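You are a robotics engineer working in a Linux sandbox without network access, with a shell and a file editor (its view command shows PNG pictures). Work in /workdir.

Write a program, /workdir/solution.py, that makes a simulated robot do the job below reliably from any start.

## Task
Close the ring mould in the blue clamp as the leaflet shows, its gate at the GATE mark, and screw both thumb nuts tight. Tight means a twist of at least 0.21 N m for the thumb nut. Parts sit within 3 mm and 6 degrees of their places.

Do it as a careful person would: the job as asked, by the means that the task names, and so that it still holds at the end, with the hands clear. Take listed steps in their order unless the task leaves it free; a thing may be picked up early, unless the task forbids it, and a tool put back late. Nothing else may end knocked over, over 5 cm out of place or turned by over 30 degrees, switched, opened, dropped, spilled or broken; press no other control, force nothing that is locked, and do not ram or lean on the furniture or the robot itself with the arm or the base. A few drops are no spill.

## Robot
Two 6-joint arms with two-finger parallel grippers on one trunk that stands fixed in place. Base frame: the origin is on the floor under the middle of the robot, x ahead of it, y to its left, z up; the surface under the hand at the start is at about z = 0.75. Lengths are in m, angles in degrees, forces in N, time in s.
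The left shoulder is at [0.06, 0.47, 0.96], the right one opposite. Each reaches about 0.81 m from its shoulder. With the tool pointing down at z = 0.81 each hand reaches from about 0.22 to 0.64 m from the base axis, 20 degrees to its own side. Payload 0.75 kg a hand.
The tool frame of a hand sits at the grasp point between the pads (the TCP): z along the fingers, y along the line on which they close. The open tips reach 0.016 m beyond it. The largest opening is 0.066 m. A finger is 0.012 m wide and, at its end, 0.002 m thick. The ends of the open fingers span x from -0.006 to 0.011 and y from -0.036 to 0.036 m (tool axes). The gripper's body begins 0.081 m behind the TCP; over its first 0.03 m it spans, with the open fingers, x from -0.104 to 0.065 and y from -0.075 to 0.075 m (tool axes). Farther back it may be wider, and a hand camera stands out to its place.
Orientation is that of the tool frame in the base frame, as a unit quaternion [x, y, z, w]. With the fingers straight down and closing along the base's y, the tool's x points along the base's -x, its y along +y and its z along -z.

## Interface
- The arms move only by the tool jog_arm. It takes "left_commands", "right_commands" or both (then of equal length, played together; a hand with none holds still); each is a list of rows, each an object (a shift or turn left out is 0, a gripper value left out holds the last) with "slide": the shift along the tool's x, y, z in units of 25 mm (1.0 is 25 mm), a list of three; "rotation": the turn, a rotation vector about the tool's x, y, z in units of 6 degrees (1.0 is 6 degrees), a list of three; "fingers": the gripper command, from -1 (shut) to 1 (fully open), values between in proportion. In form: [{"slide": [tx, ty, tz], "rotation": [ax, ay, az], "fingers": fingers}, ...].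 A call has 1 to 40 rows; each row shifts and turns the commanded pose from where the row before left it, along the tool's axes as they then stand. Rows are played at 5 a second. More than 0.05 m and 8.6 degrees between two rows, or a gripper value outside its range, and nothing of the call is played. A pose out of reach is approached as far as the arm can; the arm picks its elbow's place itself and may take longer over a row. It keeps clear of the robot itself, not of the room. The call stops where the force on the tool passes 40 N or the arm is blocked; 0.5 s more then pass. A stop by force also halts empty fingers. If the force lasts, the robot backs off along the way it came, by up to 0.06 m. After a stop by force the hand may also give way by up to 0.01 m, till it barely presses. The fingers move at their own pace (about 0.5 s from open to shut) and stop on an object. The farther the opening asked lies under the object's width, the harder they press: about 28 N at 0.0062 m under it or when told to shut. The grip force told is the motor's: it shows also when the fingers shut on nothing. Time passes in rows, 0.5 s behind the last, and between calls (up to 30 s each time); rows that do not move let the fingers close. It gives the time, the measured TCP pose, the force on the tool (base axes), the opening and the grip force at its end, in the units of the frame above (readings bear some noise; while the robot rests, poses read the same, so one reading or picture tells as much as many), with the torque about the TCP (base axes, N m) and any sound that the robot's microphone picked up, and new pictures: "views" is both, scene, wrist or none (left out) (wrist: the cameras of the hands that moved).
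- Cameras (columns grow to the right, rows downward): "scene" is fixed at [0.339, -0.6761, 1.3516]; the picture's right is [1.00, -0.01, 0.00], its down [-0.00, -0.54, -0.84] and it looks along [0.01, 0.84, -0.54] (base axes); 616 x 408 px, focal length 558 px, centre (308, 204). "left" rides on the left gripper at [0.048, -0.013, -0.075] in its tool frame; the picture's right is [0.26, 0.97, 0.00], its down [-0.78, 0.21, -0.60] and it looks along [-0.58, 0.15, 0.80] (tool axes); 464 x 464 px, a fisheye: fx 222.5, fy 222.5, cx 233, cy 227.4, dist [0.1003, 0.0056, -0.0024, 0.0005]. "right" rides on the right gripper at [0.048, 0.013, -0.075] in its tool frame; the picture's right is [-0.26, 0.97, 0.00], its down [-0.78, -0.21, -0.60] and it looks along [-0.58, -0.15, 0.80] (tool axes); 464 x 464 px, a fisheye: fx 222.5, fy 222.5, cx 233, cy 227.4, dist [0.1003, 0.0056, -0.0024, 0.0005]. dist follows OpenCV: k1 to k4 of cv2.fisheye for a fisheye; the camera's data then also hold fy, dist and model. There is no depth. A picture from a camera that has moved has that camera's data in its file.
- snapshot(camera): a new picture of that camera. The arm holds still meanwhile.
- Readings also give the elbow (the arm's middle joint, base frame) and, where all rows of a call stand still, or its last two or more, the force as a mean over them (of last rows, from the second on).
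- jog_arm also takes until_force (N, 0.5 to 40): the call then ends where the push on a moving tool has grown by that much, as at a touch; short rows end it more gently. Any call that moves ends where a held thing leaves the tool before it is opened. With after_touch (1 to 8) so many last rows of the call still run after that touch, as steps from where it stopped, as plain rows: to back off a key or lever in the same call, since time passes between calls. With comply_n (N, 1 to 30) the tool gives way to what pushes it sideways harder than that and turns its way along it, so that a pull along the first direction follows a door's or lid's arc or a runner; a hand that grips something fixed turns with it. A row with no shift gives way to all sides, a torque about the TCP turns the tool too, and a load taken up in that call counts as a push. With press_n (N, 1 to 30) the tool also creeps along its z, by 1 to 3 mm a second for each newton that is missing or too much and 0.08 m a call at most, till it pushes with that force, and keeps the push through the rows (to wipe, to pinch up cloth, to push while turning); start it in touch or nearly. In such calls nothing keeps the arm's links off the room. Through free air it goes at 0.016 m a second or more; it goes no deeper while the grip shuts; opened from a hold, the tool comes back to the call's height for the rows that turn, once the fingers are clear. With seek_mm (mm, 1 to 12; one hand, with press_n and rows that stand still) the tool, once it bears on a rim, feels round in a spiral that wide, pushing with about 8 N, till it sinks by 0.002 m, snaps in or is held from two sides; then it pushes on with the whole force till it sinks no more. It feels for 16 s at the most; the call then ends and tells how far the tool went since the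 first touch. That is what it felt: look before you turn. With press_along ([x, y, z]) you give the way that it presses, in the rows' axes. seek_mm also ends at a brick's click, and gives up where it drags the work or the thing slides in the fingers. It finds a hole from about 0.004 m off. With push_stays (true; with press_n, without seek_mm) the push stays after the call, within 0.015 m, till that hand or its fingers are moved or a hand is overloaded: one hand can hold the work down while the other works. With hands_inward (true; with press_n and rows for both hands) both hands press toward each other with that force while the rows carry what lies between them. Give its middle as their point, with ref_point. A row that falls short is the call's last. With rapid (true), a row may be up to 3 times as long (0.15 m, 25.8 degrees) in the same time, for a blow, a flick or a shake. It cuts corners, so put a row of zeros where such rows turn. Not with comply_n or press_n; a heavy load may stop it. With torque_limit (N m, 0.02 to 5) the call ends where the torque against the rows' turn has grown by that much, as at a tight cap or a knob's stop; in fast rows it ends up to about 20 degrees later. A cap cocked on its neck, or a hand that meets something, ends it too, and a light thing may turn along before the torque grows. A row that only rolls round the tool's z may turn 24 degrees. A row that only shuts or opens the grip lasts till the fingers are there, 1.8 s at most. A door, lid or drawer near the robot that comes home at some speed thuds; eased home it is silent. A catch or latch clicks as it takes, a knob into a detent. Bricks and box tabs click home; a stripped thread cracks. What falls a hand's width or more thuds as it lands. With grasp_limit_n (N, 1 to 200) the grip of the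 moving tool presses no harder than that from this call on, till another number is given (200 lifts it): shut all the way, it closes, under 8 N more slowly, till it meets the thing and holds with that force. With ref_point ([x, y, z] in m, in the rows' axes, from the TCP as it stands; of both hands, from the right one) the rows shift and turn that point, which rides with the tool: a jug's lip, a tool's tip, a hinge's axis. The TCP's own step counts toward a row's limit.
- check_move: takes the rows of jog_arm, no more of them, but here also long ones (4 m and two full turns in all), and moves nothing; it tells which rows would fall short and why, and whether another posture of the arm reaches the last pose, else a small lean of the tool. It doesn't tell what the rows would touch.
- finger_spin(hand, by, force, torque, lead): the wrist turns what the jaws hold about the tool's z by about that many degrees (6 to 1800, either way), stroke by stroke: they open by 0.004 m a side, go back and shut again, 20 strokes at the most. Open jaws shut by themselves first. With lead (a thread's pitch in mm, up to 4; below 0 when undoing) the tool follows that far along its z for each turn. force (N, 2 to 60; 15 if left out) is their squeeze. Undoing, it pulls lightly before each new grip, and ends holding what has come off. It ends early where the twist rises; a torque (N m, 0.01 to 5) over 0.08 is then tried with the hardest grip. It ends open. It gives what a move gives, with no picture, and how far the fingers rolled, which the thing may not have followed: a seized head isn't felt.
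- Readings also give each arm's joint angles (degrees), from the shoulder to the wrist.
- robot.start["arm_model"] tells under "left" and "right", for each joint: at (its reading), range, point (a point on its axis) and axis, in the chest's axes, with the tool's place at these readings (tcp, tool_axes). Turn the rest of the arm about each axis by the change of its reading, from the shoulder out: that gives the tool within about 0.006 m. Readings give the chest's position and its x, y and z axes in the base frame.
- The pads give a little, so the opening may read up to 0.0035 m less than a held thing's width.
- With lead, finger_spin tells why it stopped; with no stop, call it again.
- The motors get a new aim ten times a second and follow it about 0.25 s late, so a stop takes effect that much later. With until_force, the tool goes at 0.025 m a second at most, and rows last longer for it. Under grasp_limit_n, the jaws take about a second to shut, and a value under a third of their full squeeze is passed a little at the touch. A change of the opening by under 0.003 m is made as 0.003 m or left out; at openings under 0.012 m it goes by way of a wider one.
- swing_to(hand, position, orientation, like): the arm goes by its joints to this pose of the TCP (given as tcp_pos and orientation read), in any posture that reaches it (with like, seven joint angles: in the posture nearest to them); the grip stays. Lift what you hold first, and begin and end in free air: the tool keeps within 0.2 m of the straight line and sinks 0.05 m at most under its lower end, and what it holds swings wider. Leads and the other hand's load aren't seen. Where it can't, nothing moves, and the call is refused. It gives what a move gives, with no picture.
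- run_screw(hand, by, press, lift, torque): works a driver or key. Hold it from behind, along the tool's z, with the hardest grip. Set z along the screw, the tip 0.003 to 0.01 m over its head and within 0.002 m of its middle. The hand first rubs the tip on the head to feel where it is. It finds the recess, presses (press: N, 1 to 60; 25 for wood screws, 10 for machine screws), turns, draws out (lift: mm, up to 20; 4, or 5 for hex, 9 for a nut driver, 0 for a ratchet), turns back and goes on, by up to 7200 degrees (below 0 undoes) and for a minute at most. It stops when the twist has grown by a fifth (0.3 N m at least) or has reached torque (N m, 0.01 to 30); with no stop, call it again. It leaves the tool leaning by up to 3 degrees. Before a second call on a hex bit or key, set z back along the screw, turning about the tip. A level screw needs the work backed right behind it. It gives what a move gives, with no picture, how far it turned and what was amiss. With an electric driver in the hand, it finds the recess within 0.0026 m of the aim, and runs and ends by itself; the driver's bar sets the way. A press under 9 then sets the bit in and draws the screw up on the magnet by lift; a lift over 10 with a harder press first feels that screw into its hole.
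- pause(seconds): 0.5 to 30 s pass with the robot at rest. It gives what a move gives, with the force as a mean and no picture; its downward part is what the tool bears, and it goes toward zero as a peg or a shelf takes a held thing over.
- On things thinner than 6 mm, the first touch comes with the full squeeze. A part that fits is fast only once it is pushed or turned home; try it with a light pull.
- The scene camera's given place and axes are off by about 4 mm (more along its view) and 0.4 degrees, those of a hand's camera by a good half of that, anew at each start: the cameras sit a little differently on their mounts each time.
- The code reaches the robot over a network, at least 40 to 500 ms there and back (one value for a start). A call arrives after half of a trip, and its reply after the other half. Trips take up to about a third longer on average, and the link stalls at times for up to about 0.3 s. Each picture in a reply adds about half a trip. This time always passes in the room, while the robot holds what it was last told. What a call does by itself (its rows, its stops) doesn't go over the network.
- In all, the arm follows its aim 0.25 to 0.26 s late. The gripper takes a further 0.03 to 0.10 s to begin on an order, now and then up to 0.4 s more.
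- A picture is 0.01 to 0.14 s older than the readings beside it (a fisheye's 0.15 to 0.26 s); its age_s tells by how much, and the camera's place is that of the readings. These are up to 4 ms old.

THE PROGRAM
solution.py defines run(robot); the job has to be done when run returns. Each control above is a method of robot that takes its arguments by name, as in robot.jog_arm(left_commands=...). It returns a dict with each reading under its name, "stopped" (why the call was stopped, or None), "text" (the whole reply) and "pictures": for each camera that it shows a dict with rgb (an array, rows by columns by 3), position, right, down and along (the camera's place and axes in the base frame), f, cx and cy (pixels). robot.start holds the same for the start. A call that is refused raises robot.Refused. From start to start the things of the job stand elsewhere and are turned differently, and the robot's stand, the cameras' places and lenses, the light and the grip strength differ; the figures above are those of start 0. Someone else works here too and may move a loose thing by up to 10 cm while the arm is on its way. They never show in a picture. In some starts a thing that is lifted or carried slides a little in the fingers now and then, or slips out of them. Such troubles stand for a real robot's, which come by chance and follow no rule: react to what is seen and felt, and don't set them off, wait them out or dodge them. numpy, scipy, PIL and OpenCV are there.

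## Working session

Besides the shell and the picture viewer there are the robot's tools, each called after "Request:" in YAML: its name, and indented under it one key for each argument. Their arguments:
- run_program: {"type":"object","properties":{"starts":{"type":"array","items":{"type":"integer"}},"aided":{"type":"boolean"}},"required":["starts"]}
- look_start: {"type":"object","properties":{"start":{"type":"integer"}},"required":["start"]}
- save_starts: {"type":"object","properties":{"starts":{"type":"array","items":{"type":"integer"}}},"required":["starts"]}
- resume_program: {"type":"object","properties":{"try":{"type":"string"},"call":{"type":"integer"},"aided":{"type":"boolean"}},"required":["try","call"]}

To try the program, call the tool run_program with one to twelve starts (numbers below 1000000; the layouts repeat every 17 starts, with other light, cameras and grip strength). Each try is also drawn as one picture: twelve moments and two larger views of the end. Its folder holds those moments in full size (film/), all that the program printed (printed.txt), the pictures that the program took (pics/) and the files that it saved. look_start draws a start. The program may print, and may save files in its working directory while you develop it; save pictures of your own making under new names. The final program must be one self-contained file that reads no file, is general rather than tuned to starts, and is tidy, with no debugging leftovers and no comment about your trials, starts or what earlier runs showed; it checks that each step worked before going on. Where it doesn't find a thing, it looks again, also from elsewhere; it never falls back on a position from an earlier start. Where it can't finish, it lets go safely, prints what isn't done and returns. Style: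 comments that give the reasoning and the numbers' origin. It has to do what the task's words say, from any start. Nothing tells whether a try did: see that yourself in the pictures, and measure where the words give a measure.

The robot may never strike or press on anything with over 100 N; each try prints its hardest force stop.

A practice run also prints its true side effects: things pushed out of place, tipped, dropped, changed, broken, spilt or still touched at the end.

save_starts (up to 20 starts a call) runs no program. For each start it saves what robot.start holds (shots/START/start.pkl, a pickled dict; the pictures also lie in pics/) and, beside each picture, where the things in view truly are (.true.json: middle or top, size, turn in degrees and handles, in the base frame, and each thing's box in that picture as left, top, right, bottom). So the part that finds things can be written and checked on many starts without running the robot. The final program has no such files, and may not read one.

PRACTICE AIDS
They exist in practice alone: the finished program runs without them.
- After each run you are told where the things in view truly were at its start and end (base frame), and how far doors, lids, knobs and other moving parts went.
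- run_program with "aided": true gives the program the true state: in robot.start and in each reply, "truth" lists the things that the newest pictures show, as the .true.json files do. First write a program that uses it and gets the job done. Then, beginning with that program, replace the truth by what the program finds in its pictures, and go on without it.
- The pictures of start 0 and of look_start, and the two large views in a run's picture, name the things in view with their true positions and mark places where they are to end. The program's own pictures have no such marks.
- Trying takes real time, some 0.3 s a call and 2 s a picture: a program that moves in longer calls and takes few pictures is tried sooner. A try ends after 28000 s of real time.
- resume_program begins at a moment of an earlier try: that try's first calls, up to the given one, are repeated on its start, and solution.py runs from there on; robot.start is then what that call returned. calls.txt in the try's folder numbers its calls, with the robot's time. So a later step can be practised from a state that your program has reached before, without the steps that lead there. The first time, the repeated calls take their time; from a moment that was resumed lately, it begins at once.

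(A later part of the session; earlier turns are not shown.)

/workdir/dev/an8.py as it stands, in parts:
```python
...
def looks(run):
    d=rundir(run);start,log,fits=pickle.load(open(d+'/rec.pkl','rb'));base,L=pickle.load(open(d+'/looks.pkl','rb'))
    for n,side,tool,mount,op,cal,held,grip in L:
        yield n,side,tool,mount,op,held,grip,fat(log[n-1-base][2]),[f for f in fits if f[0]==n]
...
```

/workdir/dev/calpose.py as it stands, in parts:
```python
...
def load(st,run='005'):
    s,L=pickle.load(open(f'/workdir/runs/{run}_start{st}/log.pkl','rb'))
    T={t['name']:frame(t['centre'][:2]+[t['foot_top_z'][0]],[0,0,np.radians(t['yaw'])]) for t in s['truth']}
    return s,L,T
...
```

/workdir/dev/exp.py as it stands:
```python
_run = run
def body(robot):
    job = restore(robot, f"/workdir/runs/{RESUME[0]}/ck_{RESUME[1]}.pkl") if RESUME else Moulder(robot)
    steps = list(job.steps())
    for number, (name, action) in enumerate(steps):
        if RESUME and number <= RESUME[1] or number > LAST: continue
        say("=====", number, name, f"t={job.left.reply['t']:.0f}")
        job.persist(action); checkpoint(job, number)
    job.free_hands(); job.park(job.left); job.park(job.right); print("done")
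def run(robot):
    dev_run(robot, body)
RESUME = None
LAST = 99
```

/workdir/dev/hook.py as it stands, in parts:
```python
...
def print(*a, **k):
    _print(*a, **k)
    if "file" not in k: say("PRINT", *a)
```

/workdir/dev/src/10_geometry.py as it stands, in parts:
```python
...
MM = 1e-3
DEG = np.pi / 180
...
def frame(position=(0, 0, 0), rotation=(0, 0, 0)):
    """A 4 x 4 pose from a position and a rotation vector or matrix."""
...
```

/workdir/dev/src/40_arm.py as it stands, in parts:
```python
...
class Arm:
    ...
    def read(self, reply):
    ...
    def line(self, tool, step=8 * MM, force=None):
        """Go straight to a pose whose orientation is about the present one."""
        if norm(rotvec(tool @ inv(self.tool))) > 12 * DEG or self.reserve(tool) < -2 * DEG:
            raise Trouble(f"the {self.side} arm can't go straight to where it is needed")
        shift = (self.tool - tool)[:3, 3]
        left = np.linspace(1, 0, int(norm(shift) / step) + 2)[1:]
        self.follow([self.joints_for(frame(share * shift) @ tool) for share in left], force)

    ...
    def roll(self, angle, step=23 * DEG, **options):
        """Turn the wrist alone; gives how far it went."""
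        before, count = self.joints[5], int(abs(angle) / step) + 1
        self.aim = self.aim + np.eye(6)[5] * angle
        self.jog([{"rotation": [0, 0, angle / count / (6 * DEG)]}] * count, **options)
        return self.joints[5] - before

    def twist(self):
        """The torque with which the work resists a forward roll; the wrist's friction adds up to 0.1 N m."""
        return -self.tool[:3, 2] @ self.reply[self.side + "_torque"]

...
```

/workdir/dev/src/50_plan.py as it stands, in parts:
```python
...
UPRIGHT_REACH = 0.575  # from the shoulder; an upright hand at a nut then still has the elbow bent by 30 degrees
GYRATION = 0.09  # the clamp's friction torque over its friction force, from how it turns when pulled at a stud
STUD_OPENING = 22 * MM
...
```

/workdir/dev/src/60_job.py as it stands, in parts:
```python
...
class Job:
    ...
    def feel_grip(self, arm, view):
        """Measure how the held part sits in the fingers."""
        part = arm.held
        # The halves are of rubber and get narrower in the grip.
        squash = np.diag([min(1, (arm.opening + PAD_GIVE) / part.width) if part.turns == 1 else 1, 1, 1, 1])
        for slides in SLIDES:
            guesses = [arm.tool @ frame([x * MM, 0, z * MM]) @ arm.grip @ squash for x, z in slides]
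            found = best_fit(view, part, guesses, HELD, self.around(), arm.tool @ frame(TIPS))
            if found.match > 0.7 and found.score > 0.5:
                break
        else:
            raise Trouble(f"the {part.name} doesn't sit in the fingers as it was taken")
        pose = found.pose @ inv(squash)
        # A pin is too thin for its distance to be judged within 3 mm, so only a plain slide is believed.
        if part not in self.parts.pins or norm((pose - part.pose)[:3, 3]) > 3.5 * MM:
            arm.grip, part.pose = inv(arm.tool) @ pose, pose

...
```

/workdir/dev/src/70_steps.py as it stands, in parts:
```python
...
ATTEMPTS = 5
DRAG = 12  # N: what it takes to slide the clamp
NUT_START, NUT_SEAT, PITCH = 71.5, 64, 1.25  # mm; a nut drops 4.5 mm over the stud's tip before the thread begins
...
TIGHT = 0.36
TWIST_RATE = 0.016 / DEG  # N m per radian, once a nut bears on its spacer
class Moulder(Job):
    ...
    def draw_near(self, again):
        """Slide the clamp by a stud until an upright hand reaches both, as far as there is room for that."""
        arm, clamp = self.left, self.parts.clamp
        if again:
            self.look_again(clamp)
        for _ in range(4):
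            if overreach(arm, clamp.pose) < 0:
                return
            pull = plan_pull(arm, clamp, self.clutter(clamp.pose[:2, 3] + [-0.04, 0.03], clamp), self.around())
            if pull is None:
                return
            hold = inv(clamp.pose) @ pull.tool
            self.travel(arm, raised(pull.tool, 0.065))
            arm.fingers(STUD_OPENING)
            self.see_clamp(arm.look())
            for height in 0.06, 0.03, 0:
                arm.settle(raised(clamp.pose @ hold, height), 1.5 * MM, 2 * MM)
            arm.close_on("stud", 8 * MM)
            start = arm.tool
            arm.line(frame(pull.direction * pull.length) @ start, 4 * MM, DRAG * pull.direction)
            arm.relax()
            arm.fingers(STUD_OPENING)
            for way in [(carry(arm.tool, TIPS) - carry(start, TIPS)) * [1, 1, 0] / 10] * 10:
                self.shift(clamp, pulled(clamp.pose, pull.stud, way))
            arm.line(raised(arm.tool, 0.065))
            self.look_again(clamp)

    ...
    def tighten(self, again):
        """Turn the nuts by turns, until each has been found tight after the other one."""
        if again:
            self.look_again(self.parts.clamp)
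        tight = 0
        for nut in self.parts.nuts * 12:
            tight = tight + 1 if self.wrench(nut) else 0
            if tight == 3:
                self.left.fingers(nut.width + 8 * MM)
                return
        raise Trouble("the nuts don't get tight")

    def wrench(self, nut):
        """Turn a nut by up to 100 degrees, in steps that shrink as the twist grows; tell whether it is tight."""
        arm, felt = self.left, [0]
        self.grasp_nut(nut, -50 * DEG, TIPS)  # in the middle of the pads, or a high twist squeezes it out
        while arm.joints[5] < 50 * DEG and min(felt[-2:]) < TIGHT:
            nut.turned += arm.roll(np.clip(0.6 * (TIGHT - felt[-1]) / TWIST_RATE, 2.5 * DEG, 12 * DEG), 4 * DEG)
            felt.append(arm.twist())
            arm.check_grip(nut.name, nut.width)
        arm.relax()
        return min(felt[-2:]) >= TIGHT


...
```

View /workdir/runs/034_start18/film.png

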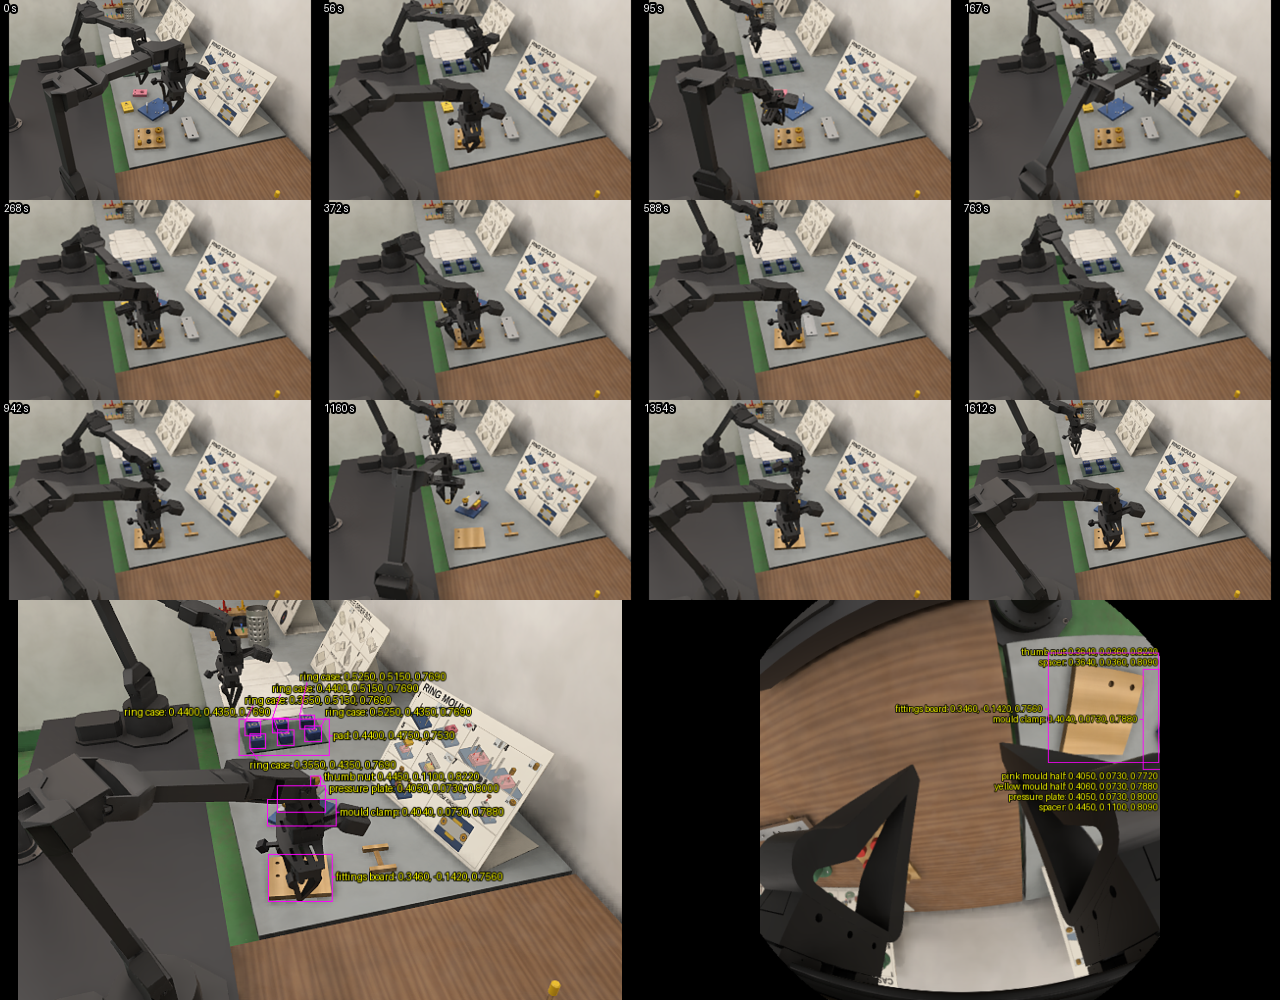

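```bash
cd /workdir; cat > dev/tr.py <<'E'
"""truth and readings by call: tr.py RUN FIRST LAST NAME [side]"""
import sys,pickle,glob,numpy as np
d=sorted(glob.glob(f'/workdir/runs/{sys.argv[1]}*'))[-1];s,log,f=pickle.load(open(d+'/rec.pkl','rb'));base=pickle.load(open(d+'/looks.pkl','rb'))[0]
for n in range(int(sys.argv[2]),int(sys.argv[3])+1):
    name,k,r=log[n-1-base];side='right' if 'right_commands' in k else 'left'
    print(n,f"{r['t']:.0f}",side[0],len(k.get(side+'_commands',[])),(np.array(r[side+'_tcp_pos'])*1e3).round().astype(int),round(r[side+'_opening']*1e3,1),np.round(r[side+'_ft_force']).astype(int),*[f"{(np.array(t['centre'])*1e3).round().astype(int)}y{t['yaw']:.0f}t{t['tilt']}" for t in r.get('truth') or [] if sys.argv[4] in t['name']],r.get('sound') or '')
E
python3 dev/tr.py 034_start18 279 285 pressure; python3 dev/tr.py 034_start18 72 77 clamp;  python3 dev/tr.py 034_start12 70 75 clamp; grep -n "fit spacer" runs/034_start18/dev.log | awk -F'[][]' '$2>400 && $2<600' | cut -d: -f2 | cut -c1-110 | grep -v "match 0.[0-3]" | head -40
```

```text
279 499 r 1 [ 531 -129  781] 60.1 [-5 -4  2] [ 533 -133  766]y-96t0 
280 500 r 2 [ 532 -129  781] 47.5 [2 1 2] [ 533 -132  766]y-96t0 
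281 502 r 7 [ 531 -130  799] 47.5 [ 1  1 -4] [ 532 -133  784]y-96t0 
282 505 r 9 [ 531 -130  862] 47.5 [ 2  0 -4] [ 531 -134  847]y-96t0 
283 507 r 13 [430 -40 866] 0.0 [-1 -1 -1] [457 -80 754]y-99t0 
284 508 l 1 [293 359 952] 53.9 [-2  1 -1] [457 -80 754]y-99t0 
285 509 r 1 [430 -40 866] 0.0 [ 3  2 -2] [457 -80 754]y-99t0 
72 194 l 2 [476  80 791] 7.7 [ 0  0 -1] [422  48 788]y29t0 
73 196 l 5 [456 112 790] 8.8 [  8 -14   3] [411  68 788]y45t0 
74 197 l 1 [456 112 790] 8.8 [-2  1 -2] [411  68 788]y45t0 
75 198 l 2 [457 111 789] 21.8 [ 4 -5 -1] [411  68 788]y45t0 
76 200 l 9 [456 111 852] 21.8 [ 0  1 -2] [411  68 788]y45t0 
77 201 l 2 [456 111 863] 21.8 [ 0  0 -2] [411  68 788]y45t0 
70 184 l 2 [544  90 787] 8.4 [ 5 -2  0] [509  56 788]y42t0 
71 190 l 25 [469 178 786] 7.6 [  9 -14   3] [468 126 788]y85t0 
72 190 l 1 [469 179 786] 7.6 [ 2  0 -1] [468 127 788]y85t0 
73 191 l 2 [468 179 785] 21.7 [ 4 -2 -1] [468 127 788]y85t0 
74 194 l 9 [466 180 850] 21.7 [ 0  1 -3] [468 127 788]y85t0 
75 195 l 2 [466 180 863] 21.7 [ 0 -1 -4] [468 127 788]y85t0 
[405]   fit spacer share 1.00 match 1.00 score 0.80 [ 0.18 -2.73 -0.02  0.02 -0.06 -0.  ]
[407]   fit spacer share 1.00 match 1.00 score 0.73 [-0.2  -0.32  0.14  0.06 -0.15 -0.  ]
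[417]   fit spacer share 0.82 match 0.80 score 0.51 [ 1.62  0.27 -0.73  0.74 -1.28  0.06]
[419]   fit spacer share 0.80 match 0.80 score 0.49 [ 0.31  0.1  -0.51  0.51  0.25 -0.01]
[419]   fit spacer share 0.82 match 0.81 score 0.49 [-8.93 -0.01 -5.83  0.15 -0.37  0.01]
[428]   fit spacer share 0.80 match 0.84 score 0.58 [ 0.26  0.1  -0.32  0.75 -0.04 -0.02]
[447]   fit spacer share 1.00 match 1.00 score 0.85 [-0.27  0.4   0.05  0.01 -0.01 -0.  ]
[452]   fit spacer share 1.00 match 1.00 score 0.80 [-0.08 -2.25  0.18  0.01 -0.1  -0.  ]
[454]   fit spacer share 1.00 match 1.00 score 0.71 [ 0.23  0.14 -0.27  0.07 -0.12 -0.  ]
[463]   fit spacer share 0.82 match 0.84 score 0.54 [ 1.63  0.22 -0.22  0.12 -0.93 -0.03]
[469]   fit spacer share 0.79 match 0.83 score 0.46 [ 0.09  0.05 -0.35  0.15  0.38 -0.01]
[469]   fit spacer share 0.79 match 0.83 score 0.46 [-9.08 -0.01 -5.88  0.13  0.11  0.  ]
[479]   fit spacer share 0.73 match 0.94 score 0.64 [ 0.08  0.01 -0.14 -0.06 -0.28 -0.  ]
[497]   fit spacer share 1.00 match 1.00 score 0.88 [ 0.37  0.3   0.07 -0.01 -0.01 -0.  ]
[501]   fit spacer share 1.00 match 1.00 score 0.76 [ 0.05 -0.32 -0.09  0.02 -0.04 -0.  ]
[503]   fit spacer share 1.00 match 1.00 score 0.70 [-0.25 -0.13  0.08  0.03 -0.15 -0.  ]
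[514]   fit spacer share 0.68 match 0.89 score 0.54 [ 0.95  0.27 -0.9   0.57 -0.7   0.04]
[516]   fit spacer share 0.64 match 0.95 score 0.53 [ 0.2   0.09 -0.21  0.34 -0.21  0.01]
[531]   fit spacer share 1.00 match 1.00 score 0.64 [ 0.76 -0.66 -1.06 -0.6   0.44  0.02]
[536]   fit spacer share 1.00 match 1.00 score 0.77 [-0.5  -0.73  0.2   0.01 -0.07 -0.01]
[538]   fit spacer share 1.00 match 1.00 score 0.68 [ 0.18  0.2   0.15  0.06 -0.06  0.  ]
[553]   fit spacer share 0.73 match 0.94 score 0.62 [ 2.33  0.35 -0.71  0.11 -0.    0.11]
[555]   fit spacer share 0.73 match 0.96 score 0.61 [ 0.01  0.02 -0.01  0.01 -0.36  0.01]
[563]   fit spacer share 0.73 match 0.90 score 0.62 [ 0.24  0.03 -0.14  0.1  -0.39  0.01]
[570]   fit spacer share 0.73 match 0.92 score 0.62 [-0.01  0.01  0.02  0.08 -0.32  0.01]
[579]   fit spacer share 0.73 match 0.90 score 0.60 [-0.06 -0.02  0.07 -0.04  0.15 -0.  ]
[595]   fit spacer share 1.00 match 1.00 score 0.72 [-0.1  -0.15 -0.56  0.21 -1.23  0.05]
```

```bash
cd /workdir; python3 - <<'E'
def sub(f,a,b,n=1):
    s=open(f).read(); assert a in s,(f,a); open(f,'w').write(s.replace(a,b,n))
sub('dev/src/60_job.py','found.match > 0.7 and found.score > 0.5','found.match > 0.65 and found.score > 0.4')
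sub('dev/src/50_plan.py','GYRATION = 0.09','GYRATION = 0.065')
f='dev/src/70_steps.py'
sub(f,'''            arm.line(frame(pull.direction * pull.length) @ start, 4 * MM, DRAG * pull.direction)
''','''            for force in DRAG:
                arm.line(frame(pull.direction * pull.length) @ start, 4 * MM, force * pull.direction)
                if (arm.tool - start)[:3, 3] @ pull.direction > pull.length - 4 * MM:
                    break
''')
sub(f,"DRAG = 12  # N: what it takes to slide the clamp","DRAG = 4, 6, 8, 11, 14  # N: the soft arm is led ahead by these forces in turn, until the clamp has followed")
sub(f,'''        arm, felt = self.left, [0]
''','''        arm, felt = self.left, [0]
''')
sub(f,'''            nut.turned += arm.roll(np.clip(0.6 * (TIGHT - felt[-1]) / TWIST_RATE, 2.5 * DEG, 12 * DEG), 4 * DEG)
            felt.append(arm.twist())
''','''            nut.turned += arm.roll(np.clip(0.6 * (TIGHT - self.most_twist) / TWIST_RATE, 2.5 * DEG, 12 * DEG), 4 * DEG)
            felt.append(arm.twist())
            self.most_twist = max(self.most_twist, felt[-1])
''')
sub(f,'''        tight = 0
''','''        tight = self.most_twist = 0  # the plate shares the load out, so the twist at one nut tells of both
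''')
E
python3 dev/evalpull.py | grep mm; dev/build.sh hook.py exp.py
```

```text
4 [562. 593.] 55:30mm->-12 | moved 19 turned -12 0.6s
5 [478. 586.] -55:25mm->-12 | moved 24 turned -4 0.5s
8 [514. 598.] 55:35mm->-12 | moved 30 turned -10 0.3s
9 [658. 589.] 55:95mm->14 -55:35mm->-12 | moved 100 turned -2 1.6s
11 [616. 515.] -55:55mm->-13 | moved 54 turned -5 0.8s
12 [608. 618.] -55:95mm->7 55:20mm->-13 | moved 85 turned -24 1.2s
14 [593. 485.] -55:30mm->-12 | moved 30 turned 3 0.5s
16 [485. 591.] -55:30mm->-12 | moved 30 turned -1 0.5s
```

Request:
run_program:
  starts: [19,20,21,22,23,24,25,26,27,28]
  aided: true

```text
start 19: the program ran to its end; ended at 1411 s after 816 calls; force stops 0; side effects: none; picture: runs/035_start19/film.png
truly, at the start (base frame, m): mould clamp middle [0.481, 0.195, 0.788], turned -145.0 degrees; pink mould half middle [0.478, 0.355, 0.758], turned 161.0 degrees; brass core middle [0.361, -0.084, 0.772], turned -96.0 degrees; yellow mould half middle [0.325, 0.068, 0.758], turned -100.0 degrees; pressure plate middle [0.538, -0.012, 0.766], turned -78.0 degrees; locating pin middle [0.366, -0.004, 0.766], turned -96.0 degrees; spacer middle [0.407, -0.019, 0.767], turned -96.0 degrees; locating pin middle [0.362, -0.044, 0.766], turned -96.0 degrees; spacer middle [0.401, -0.078, 0.767], turned -96.0 degrees; thumb nut middle [0.452, -0.023, 0.77], turned -96.0 degrees; thumb nut middle [0.445, -0.083, 0.77], turned -96.0 degrees; fittings board middle [0.407, -0.049, 0.756], turned -96.0 degrees; plate rest middle [0.538, -0.012, 0.756], turned -78.0 degrees; mould leaflet middle [0.715, 0.076, 0.883], turned -86.0 degrees
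truly, at the end (base frame, m): mould clamp middle [0.478, 0.199, 0.788], turned -144.0 degrees; pink mould half middle [0.478, 0.199, 0.772], turned -144.0 degrees; yellow mould half middle [0.478, 0.198, 0.788], turned -144.0 degrees; pressure plate middle [0.478, 0.198, 0.8], turned -145.0 degrees; spacer middle [0.433, 0.167, 0.809], turned 46.0 degrees; spacer middle [0.522, 0.23, 0.809], turned -62.0 degrees; thumb nut middle [0.522, 0.231, 0.822], turned -83.0 degrees; thumb nut middle [0.433, 0.166, 0.822], turned -75.0 degrees; ring case middle [0.355, 0.535, 0.769], turned -94.0 degrees; ring case middle [0.44, 0.535, 0.769], turned -89.0 degrees; counterweight middle [0.525, -0.481, 0.767], turned -90.0 degrees; ring case middle [0.355, 0.615, 0.769], turned -87.0 degrees; pad middle [0.44, 0.575, 0.753], turned -90.0 degrees; ring case middle [0.525, 0.535, 0.769], turned -86.0 degrees; ring case middle [0.44, 0.615, 0.769], turned -85.0 degrees; weight board middle [0.555, -0.515, 0.765], turned -90.0 degrees
Trouble: the clamp isn't where it was seen
Trouble: the thumb nut has left the fingers
done

start 20: the program ran to its end; ended at 1438 s after 859 calls; force stops 0; side effects: none; picture: runs/035_start20/film.png
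truly, at the start (base frame, m): mould clamp middle [0.482, 0.16, 0.788], turned -83.0 degrees; pink mould half middle [0.389, 0.327, 0.758], turned 48.0 degrees; brass core middle [0.317, -0.113, 0.772], turned -80.0 degrees; yellow mould half middle [0.34, 0.19, 0.758], turned -97.0 degrees; pressure plate middle [0.504, -0.061, 0.766], turned -121.0 degrees; locating pin middle [0.301, -0.034, 0.766], turned -80.0 degrees; spacer middle [0.344, -0.037, 0.767], turned -80.0 degrees; locating pin middle [0.308, -0.074, 0.766], turned -80.0 degrees; spacer middle [0.354, -0.096, 0.767], turned -80.0 degrees; thumb nut middle [0.388, -0.03, 0.77], turned -80.0 degrees; thumb nut middle [0.398, -0.089, 0.77], turned -80.0 degrees; fittings board middle [0.352, -0.066, 0.756], turned -80.0 degrees; plate rest middle [0.504, -0.061, 0.756], turned -121.0 degrees; mould leaflet middle [0.729, 0.097, 0.883], turned -83.0 degrees; ring case middle [0.355, 0.535, 0.769], turned -94.0 degrees; ring case middle [0.44, 0.535, 0.769], turned -89.0 degrees
truly, at the end (base frame, m): mould clamp middle [0.477, 0.162, 0.788], turned -85.0 degrees; pink mould half middle [0.478, 0.162, 0.772], turned -85.0 degrees; yellow mould half middle [0.478, 0.162, 0.788], turned -85.0 degrees; pressure plate middle [0.477, 0.163, 0.8], turned -85.0 degrees; spacer middle [0.482, 0.108, 0.809], turned -45.0 degrees; spacer middle [0.473, 0.217, 0.809], turned 59.0 degrees; thumb nut middle [0.482, 0.108, 0.822], turned -169.0 degrees; thumb nut middle [0.472, 0.217, 0.822], turned -33.0 degrees; ring case middle [0.355, 0.535, 0.769], turned -94.0 degrees; ring case middle [0.44, 0.535, 0.769], turned -89.0 degrees; counterweight middle [0.525, -0.481, 0.767], turned -90.0 degrees; ring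 case middle [0.355, 0.615, 0.769], turned -87.0 degrees; pad middle [0.44, 0.575, 0.753], turned -90.0 degrees; ring case middle [0.525, 0.535, 0.769], turned -86.0 degrees; fittings board middle [0.352, -0.067, 0.756], turned -80.0 degrees; ring case middle [0.44, 0.615, 0.769], turned -85.0 degrees
Trouble: the clamp isn't where it was seen
Trouble: the clamp isn't where it was seen
done

start 21: the program ran to its end; ended at 2174 s after 1180 calls; force stops 0; side effects: none; picture: runs/035_start21/film.png
truly, at the start (base frame, m): mould clamp middle [0.463, 0.06, 0.788], turned -119.0 degrees; pink mould half middle [0.425, 0.217, 0.758], turned 178.0 degrees; brass core middle [0.243, -0.155, 0.772], turned -102.0 degrees; yellow mould half middle [0.307, 0.103, 0.758], turned -83.0 degrees; pressure plate middle [0.502, -0.137, 0.766], turned -67.0 degrees; locating pin middle [0.257, -0.076, 0.766], turned -102.0 degrees; spacer middle [0.296, -0.094, 0.767], turned -102.0 degrees; locating pin middle [0.248, -0.115, 0.766], turned -102.0 degrees; spacer middle [0.283, -0.153, 0.767], turned -102.0 degrees; thumb nut middle [0.34, -0.103, 0.77], turned -102.0 degrees; thumb nut middle [0.327, -0.162, 0.77], turned -102.0 degrees; plate rest middle [0.502, -0.137, 0.756], turned -67.0 degrees; fittings board middle [0.292, -0.124, 0.756], turned -102.0 degrees; counterweight middle [0.475, -0.581, 0.767], turned -90.0 degrees; stop rod middle [0.605, -0.58, 0.81], turned -90.0 degrees; weight board middle [0.505, -0.615, 0.765], turned -90.0 degrees
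truly, at the end (base frame, m): mould clamp middle [0.442, 0.086, 0.788], turned -131.0 degrees; pink mould half middle [0.442, 0.086, 0.772], turned -131.0 degrees; yellow mould half middle [0.442, 0.087, 0.788], turned -131.0 degrees; pressure plate middle [0.442, 0.086, 0.8], turned -132.0 degrees; spacer middle [0.406, 0.045, 0.809], turned -22.0 degrees; spacer middle [0.478, 0.128, 0.809], turned -95.0 degrees; thumb nut middle [0.406, 0.045, 0.822], turned -90.0 degrees; thumb nut middle [0.478, 0.127, 0.822], turned -88.0 degrees; ring case middle [0.305, 0.435, 0.769], turned -94.0 degrees; ring case middle [0.39, 0.435, 0.769], turned -89.0 degrees; pad middle [0.39, 0.475, 0.753], turned -90.0 degrees; ring case middle [0.39, 0.515, 0.769], turned -85.0 degrees; ring case middle [0.475, 0.435, 0.769], turned -86.0 degrees; fittings board middle [0.292, -0.124, 0.756], turned -102.0 degrees; ring case middle [0.475, 0.515, 0.769], turned -93.0 degrees; counterweight middle [0.475, -0.581, 0.767], turned -90.0 degrees
Trouble: the clamp isn't where it was seen
Trouble: the clamp isn't where it was seen
Trouble: the locating pin isn't where it was seen
Trouble: the locating pin isn't where it was seen
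Trouble: the locating pin isn't where it was seen
Trouble: the locating pin isn't where it was seen
Trouble: the brass core can't be put in as it is held
Trouble: the pressure plate has left the fingers
Trouble: the clamp isn't where it was seen
done

start 22: the program ran to its end; ended at 1684 s after 943 calls; force stops 0; side effects: none; picture: runs/035_start22/film.png
truly, at the start (base frame, m): mould clamp middle [0.45, 0.108, 0.788], turned -33.0 degrees; pink mould half middle [0.292, 0.288, 0.758], turned 82.0 degrees; brass core middle [0.27, -0.206, 0.772], turned -85.0 degrees; yellow mould half middle [0.422, 0.289, 0.758], turned 145.0 degrees; pressure plate middle [0.451, -0.138, 0.766], turned -88.0 degrees; locating pin middle [0.261, -0.126, 0.766], turned -85.0 degrees; spacer middle [0.303, -0.133, 0.767], turned -85.0 degrees; locating pin middle [0.264, -0.166, 0.766], turned -85.0 degrees; spacer middle [0.308, -0.193, 0.767], turned -85.0 degrees; thumb nut middle [0.348, -0.13, 0.77], turned -85.0 degrees; thumb nut middle [0.353, -0.189, 0.77], turned -85.0 degrees; plate rest middle [0.451, -0.138, 0.756], turned -88.0 degrees; fittings board middle [0.309, -0.163, 0.756], turned -85.0 degrees; counterweight middle [0.475, -0.581, 0.767], turned -90.0 degrees; stop rod middle [0.605, -0.58, 0.81], turned -90.0 degrees; weight board middle [0.505, -0.615, 0.765], turned -90.0 degrees
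truly, at the end (base frame, m): mould clamp middle [0.428, 0.128, 0.788], turned -31.0 degrees; pink mould half middle [0.428, 0.127, 0.772], turned -31.0 degrees; yellow mould half middle [0.428, 0.127, 0.788], turned -31.0 degrees; pressure plate middle [0.428, 0.127, 0.8], turned -30.0 degrees; spacer middle [0.475, 0.1, 0.809], turned -57.0 degrees; thumb nut middle [0.475, 0.1, 0.822], turned -85.0 degrees; thumb nut middle [0.381, 0.156, 0.822], turned -88.0 degrees; ring case middle [0.305, 0.435, 0.769], turned -94.0 degrees; ring case middle [0.39, 0.435, 0.769], turned -89.0 degrees; ring case middle [0.305, 0.515, 0.769], turned -87.0 degrees; pad middle [0.39, 0.475, 0.753], turned -90.0 degrees; ring case middle [0.39, 0.515, 0.769], turned -85.0 degrees; ring case middle [0.475, 0.435, 0.769], turned -86.0 degrees; fittings board middle [0.308, -0.161, 0.756], turned -86.0 degrees; ring case middle [0.475, 0.515, 0.769], turned -93.0 degrees; plate rest middle [0.451, -0.139, 0.756], turned -88.0 degrees
Trouble: the clamp isn't where it was seen
Trouble: the thumb nut has left the fingers
done

start 23: the program ran to its end; ended at 1227 s after 795 calls; force stops 0; side effects: none; picture: runs/035_start23/film.png
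truly, at the start (base frame, m): mould clamp middle [0.439, 0.217, 0.788], turned 132.0 degrees; pink mould half middle [0.339, 0.385, 0.758], turned 176.0 degrees; brass core middle [0.308, -0.032, 0.772], turned -108.0 degrees; yellow mould half middle [0.517, 0.371, 0.758], turned 55.0 degrees; pressure plate middle [0.524, -0.059, 0.766], turned -96.0 degrees; locating pin middle [0.33, 0.045, 0.766], turned -108.0 degrees; spacer middle [0.367, 0.022, 0.767], turned -108.0 degrees; locating pin middle [0.317, 0.007, 0.766], turned -108.0 degrees; spacer middle [0.348, -0.035, 0.767], turned -108.0 degrees; thumb nut middle [0.409, 0.008, 0.77], turned -108.0 degrees; thumb nut middle [0.39, -0.049, 0.77], turned -108.0 degrees; mould leaflet middle [0.741, 0.163, 0.883], turned -100.0 degrees; fittings board middle [0.36, -0.007, 0.756], turned -108.0 degrees; ring case middle [0.44, 0.535, 0.769], turned -89.0 degrees; ring case middle [0.355, 0.535, 0.769], turned -94.0 degrees; ring case middle [0.525, 0.535, 0.769], turned -86.0 degrees
truly, at the end (base frame, m): mould clamp middle [0.432, 0.218, 0.788], turned 129.0 degrees; pink mould half middle [0.431, 0.218, 0.772], turned 129.0 degrees; yellow mould half middle [0.431, 0.218, 0.788], turned 129.0 degrees; pressure plate middle [0.432, 0.218, 0.8], turned -51.0 degrees; spacer middle [0.397, 0.261, 0.809], turned -161.0 degrees; thumb nut middle [0.397, 0.261, 0.822], turned -24.0 degrees; thumb nut middle [0.466, 0.176, 0.822], turned -94.0 degrees; ring case middle [0.355, 0.535, 0.769], turned -94.0 degrees; ring case middle [0.44, 0.535, 0.769], turned -89.0 degrees; counterweight middle [0.525, -0.481, 0.767], turned -90.0 degrees; ring case middle [0.355, 0.615, 0.769], turned -87.0 degrees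; pad middle [0.44, 0.575, 0.753], turned -90.0 degrees; ring case middle [0.525, 0.535, 0.769], turned -86.0 degrees; counterweight middle [0.525, -0.549, 0.767], turned -90.0 degrees; ring case middle [0.44, 0.615, 0.769], turned -85.0 degrees; weight board middle [0.555, -0.515, 0.765], turned -90.0 degrees
Trouble: the clamp isn't where it was seen
done

start 24: the program ran to its end; ended at 708 s after 346 calls; force stops 0; side effects: mould plate on the floor; picture: runs/035_start24/film.png
truly, at the start (base frame, m): mould clamp middle [0.436, 0.131, 0.788], turned -16.0 degrees; pink mould half middle [0.484, 0.364, 0.758], turned -40.0 degrees; brass core middle [0.37, -0.097, 0.772], turned -90.0 degrees; yellow mould half middle [0.579, 0.101, 0.758], turned 101.0 degrees; pressure plate middle [0.561, -0.047, 0.766], turned -61.0 degrees; locating pin middle [0.367, -0.017, 0.766], turned -90.0 degrees; spacer middle [0.409, -0.027, 0.767], turned -90.0 degrees; locating pin middle [0.367, -0.057, 0.766], turned -90.0 degrees; spacer middle [0.409, -0.087, 0.767], turned -90.0 degrees; thumb nut middle [0.454, -0.026, 0.77], turned -90.0 degrees; thumb nut middle [0.454, -0.086, 0.77], turned -90.0 degrees; fittings board middle [0.412, -0.057, 0.756], turned -90.0 degrees; plate rest middle [0.561, -0.047, 0.756], turned -61.0 degrees
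truly, at the end (base frame, m): mould clamp middle [0.436, 0.131, 0.788], turned -16.0 degrees; pink mould half middle [0.436, 0.13, 0.772], turned -16.0 degrees; yellow mould half middle [0.436, 0.13, 0.788], turned -16.0 degrees; pressure plate middle [0.279, -0.003, 0.004], turned -78.0 degrees; spacer middle [0.408, -0.026, 0.767], turned -90.0 degrees; spacer middle [0.409, -0.086, 0.767], turned -90.0 degrees; thumb nut middle [0.453, -0.026, 0.77], turned -90.0 degrees; thumb nut middle [0.453, -0.086, 0.77], turned -90.0 degrees; fittings board middle [0.411, -0.056, 0.756], turned -90.0 degrees; ring case middle [0.49, 0.485, 0.769], turned -89.0 degrees; pad middle [0.49, 0.525, 0.753], turned -90.0 degrees; plate rest middle [0.561, -0.047, 0.756], turned -61.0 degrees; ring case middle [0.575, 0.485, 0.769], turned -86.0 degrees
Trouble: the clamp isn't where it was seen
Trouble: not found: clamp
tion.py", line 1015, in look_again
    self.travel(arm, viewpoint(arm, part.pose[:3, 3], CLOSE))
                                    ~~~~~~~~~^^^^^^^
TypeError: 'NoneType' object is not subscriptable

start 25: the program ran to its end; ended at 689 s after 378 calls; force stops 0; side effects: none; picture: runs/035_start25/film.png
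truly, at the start (base frame, m): mould clamp middle [0.412, 0.041, 0.788], turned -90.0 degrees; pink mould half middle [0.31, 0.223, 0.758], turned -72.0 degrees; brass core middle [0.355, -0.2, 0.772], turned -58.0 degrees; yellow mould half middle [0.474, 0.208, 0.758], turned 23.0 degrees; pressure plate middle [0.529, -0.152, 0.766], turned -112.0 degrees; locating pin middle [0.31, -0.134, 0.766], turned -58.0 degrees; spacer middle [0.351, -0.12, 0.767], turned -58.0 degrees; locating pin middle [0.331, -0.168, 0.766], turned -58.0 degrees; spacer middle [0.383, -0.171, 0.767], turned -58.0 degrees; thumb nut middle [0.389, -0.097, 0.77], turned -58.0 degrees; thumb nut middle [0.421, -0.148, 0.77], turned -58.0 degrees; fittings board middle [0.369, -0.144, 0.756], turned -58.0 degrees; plate rest middle [0.529, -0.152, 0.756], turned -112.0 degrees; mould leaflet middle [0.746, 0.106, 0.883], turned -85.0 degrees
truly, at the end (base frame, m): mould clamp middle [0.397, 0.068, 0.788], turned -104.0 degrees; pink mould half middle [0.397, 0.067, 0.772], turned -104.0 degrees; brass core middle [0.355, -0.201, 0.772], turned -58.0 degrees; yellow mould half middle [0.474, 0.208, 0.758], turned 23.0 degrees; pressure plate middle [0.529, -0.152, 0.766], turned -112.0 degrees; locating pin middle [0.293, 0.048, 0.76], turned -58.0 degrees; spacer middle [0.351, -0.121, 0.767], turned -58.0 degrees; locating pin middle [0.376, 0.087, 0.781], turned -23.0 degrees; spacer middle [0.383, -0.172, 0.767], turned -58.0 degrees; thumb nut middle [0.389, -0.097, 0.77], turned -58.0 degrees; thumb nut middle [0.421, -0.148, 0.77], turned -58.0 degrees; fittings board middle [0.369, -0.145, 0.756], turned -58.0 degrees; plate rest middle [0.529, -0.152, 0.756], turned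 -112.0 degrees; ring case middle [0.355, 0.435, 0.769], turned -94.0 degrees; ring case middle [0.44, 0.435, 0.769], turned -89.0 degrees; mould leaflet middle [0.746, 0.106, 0.883], turned -85.0 degrees
Trouble: the clamp isn't where it was seen
Trouble: the fingers aren't closed on the locating pin
Trouble: the fingers aren't closed on the locating pin
Trouble: the locating pin isn't where it was seen
Trouble: the fingers aren't closed on the locating pin
job.persist(action); checkpoint(job, number)
    ~~~~~~~~~~~^^^^^^^^
  File "solution.py", line 1299, in persist
    raise Trouble(f"it failed {ATTEMPTS} times")
<run_path>.Trouble: it failed 5 times

start 26: the program ran to its end; ended at 608 s after 318 calls; force stops 0; side effects: none; picture: runs/035_start26/film.png
truly, at the start (base frame, m): mould clamp middle [0.52, 0.051, 0.788], turned -171.0 degrees; pink mould half middle [0.32, 0.03, 0.758], turned 166.0 degrees; brass core middle [0.415, -0.202, 0.772], turned -64.0 degrees; yellow mould half middle [0.362, 0.186, 0.758], turned -82.0 degrees; pressure plate middle [0.581, -0.175, 0.766], turned -81.0 degrees; locating pin middle [0.378, -0.131, 0.766], turned -64.0 degrees; spacer middle [0.42, -0.122, 0.767], turned -64.0 degrees; locating pin middle [0.395, -0.167, 0.766], turned -64.0 degrees; spacer middle [0.446, -0.176, 0.767], turned -64.0 degrees; thumb nut middle [0.46, -0.103, 0.77], turned -64.0 degrees; thumb nut middle [0.486, -0.157, 0.77], turned -64.0 degrees; fittings board middle [0.435, -0.148, 0.756], turned -64.0 degrees; plate rest middle [0.581, -0.175, 0.756], turned -81.0 degrees; ring case middle [0.405, 0.435, 0.769], turned -94.0 degrees
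truly, at the end (base frame, m): mould clamp middle [0.439, 0.109, 0.788], turned -174.0 degrees; pink mould half middle [0.44, 0.109, 0.772], turned -174.0 degrees; brass core middle [0.415, -0.202, 0.772], turned -64.0 degrees; yellow mould half middle [0.362, 0.186, 0.758], turned -82.0 degrees; pressure plate middle [0.581, -0.175, 0.766], turned -81.0 degrees; locating pin middle [0.452, 0.135, 0.781], turned -91.0 degrees; spacer middle [0.419, -0.122, 0.767], turned -64.0 degrees; locating pin middle [0.329, 0.005, 0.76], turned -35.0 degrees; spacer middle [0.445, -0.176, 0.767], turned -64.0 degrees; thumb nut middle [0.46, -0.102, 0.77], turned -64.0 degrees; thumb nut middle [0.486, -0.156, 0.77], turned -65.0 degrees; fittings board middle [0.435, -0.147, 0.756], turned -64.0 degrees; plate rest middle [0.581, -0.175, 0.756], turned -81.0 degrees; counterweight middle [0.575, -0.581, 0.767], turned -90.0 degrees; counterweight middle [0.575, -0.649, 0.767], turned -90.0 degrees
Trouble: the locating pin isn't where it was seen
Trouble: the locating pin isn't where it was seen
Trouble: the locating pin isn't where it was seen
Trouble: the locating pin isn't where it was seen
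Trouble: the locating pin isn't where it was seen
Trouble: the locating pin isn't where it was seen
job.persist(action); checkpoint(job, number)
    ~~~~~~~~~~~^^^^^^^^
  File "solution.py", line 1299, in persist
    raise Trouble(f"it failed {ATTEMPTS} times")
<run_path>.Trouble: it failed 5 times

start 27: the program ran to its end; ended at 1141 s after 468 calls; force stops 0; side effects: none; picture: runs/035_start27/film.png
truly, at the start (base frame, m): mould clamp middle [0.458, 0.099, 0.788], turned -108.0 degrees; pink mould half middle [0.456, 0.261, 0.758], turned -128.0 degrees; brass core middle [0.441, -0.161, 0.772], turned -102.0 degrees; yellow mould half middle [0.624, 0.118, 0.758], turned -98.0 degrees; pressure plate middle [0.627, -0.076, 0.766], turned -78.0 degrees; locating pin middle [0.454, -0.082, 0.766], turned -102.0 degrees; spacer middle [0.493, -0.1, 0.767], turned -102.0 degrees; locating pin middle [0.446, -0.121, 0.766], turned -102.0 degrees; spacer middle [0.481, -0.159, 0.767], turned -102.0 degrees; thumb nut middle [0.538, -0.109, 0.77], turned -102.0 degrees; thumb nut middle [0.526, -0.168, 0.77], turned -102.0 degrees; fittings board middle [0.49, -0.13, 0.756], turned -102.0 degrees; plate rest middle [0.627, -0.076, 0.756], turned -78.0 degrees
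truly, at the end (base frame, m): mould clamp middle [0.458, 0.099, 0.788], turned -108.0 degrees; pink mould half middle [0.458, 0.1, 0.772], turned -108.0 degrees; brass core middle [0.442, -0.161, 0.772], turned -102.0 degrees; yellow mould half middle [0.624, 0.118, 0.758], turned -98.0 degrees; pressure plate middle [0.627, -0.076, 0.766], turned -78.0 degrees; locating pin middle [0.439, 0.121, 0.781], turned -59.0 degrees; spacer middle [0.494, -0.1, 0.767], turned -102.0 degrees; locating pin middle [0.363, 0.002, 0.76], turned -119.0 degrees; spacer middle [0.482, -0.159, 0.767], turned -102.0 degrees; thumb nut middle [0.538, -0.109, 0.77], turned -102.0 degrees; thumb nut middle [0.526, -0.168, 0.77], turned -102.0 degrees; fittings board middle [0.491, -0.13, 0.756], turned -102.0 degrees; ring case middle [0.455, 0.485, 0.769], turned -94.0 degrees; ring case middle [0.455, 0.565, 0.769], turned -87.0 degrees; ring case middle [0.54, 0.485, 0.769], turned -89.0 degrees; plate rest middle [0.627, -0.076, 0.756], turned -78.0 degrees
Trouble: the locating pin isn't where it was seen
Trouble: not found: locating pin
Trouble: not found: locating pin
Trouble: not found: locating pin
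Trouble: not found: locating pin
job.persist(action); checkpoint(job, number)
    ~~~~~~~~~~~^^^^^^^^
  File "solution.py", line 1299, in persist
    raise Trouble(f"it failed {ATTEMPTS} times")
<run_path>.Trouble: it failed 5 times

start 28: the program ran to its end; ended at 1245 s after 760 calls; force stops 0; side effects: none; picture: runs/035_start28/film.png
truly, at the start (base frame, m): mould clamp middle [0.535, 0.164, 0.788], turned 125.0 degrees; pink mould half middle [0.345, 0.163, 0.758], turned -28.0 degrees; brass core middle [0.34, -0.068, 0.772], turned -89.0 degrees; yellow mould half middle [0.401, 0.363, 0.758], turned 39.0 degrees; pressure plate middle [0.573, -0.049, 0.766], turned -57.0 degrees; locating pin middle [0.335, 0.012, 0.766], turned -89.0 degrees; spacer middle [0.378, 0.002, 0.767], turned -89.0 degrees; locating pin middle [0.336, -0.028, 0.766], turned -89.0 degrees; spacer middle [0.379, -0.058, 0.767], turned -89.0 degrees; thumb nut middle [0.423, 0.003, 0.77], turned -89.0 degrees; thumb nut middle [0.424, -0.057, 0.77], turned -89.0 degrees; fittings board middle [0.381, -0.028, 0.756], turned -89.0 degrees; plate rest middle [0.573, -0.049, 0.756], turned -57.0 degrees; ring case middle [0.405, 0.535, 0.769], turned -94.0 degrees; mould leaflet middle [0.788, 0.226, 0.883], turned -101.0 degrees; ring case middle [0.49, 0.535, 0.769], turned -89.0 degrees
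truly, at the end (base frame, m): mould clamp middle [0.493, 0.202, 0.788], turned 110.0 degrees; pink mould half middle [0.493, 0.202, 0.772], turned 111.0 degrees; yellow mould half middle [0.493, 0.202, 0.788], turned 111.0 degrees; pressure plate middle [0.493, 0.202, 0.8], turned -69.0 degrees; spacer middle [0.474, 0.253, 0.809], turned -120.0 degrees; spacer middle [0.512, 0.151, 0.809], turned 29.0 degrees; thumb nut middle [0.512, 0.151, 0.822], turned 129.0 degrees; thumb nut middle [0.473, 0.254, 0.822], turned -43.0 degrees; ring case middle [0.405, 0.535, 0.769], turned -94.0 degrees; ring case middle [0.49, 0.535, 0.769], turned -89.0 degrees; ring case middle [0.405, 0.615, 0.769], turned -87.0 degrees; counterweight middle [0.575, -0.481, 0.767], turned -90.0 degrees; pad middle [0.49, 0.575, 0.753], turned -90.0 degrees; ring case middle [0.49, 0.615, 0.769], turned -85.0 degrees; ring case middle [0.575, 0.535, 0.769], turned -86.0 degrees; counterweight middle [0.575, -0.549, 0.767], turned -90.0 degrees
Trouble: the spacer isn't where it was seen
done
```

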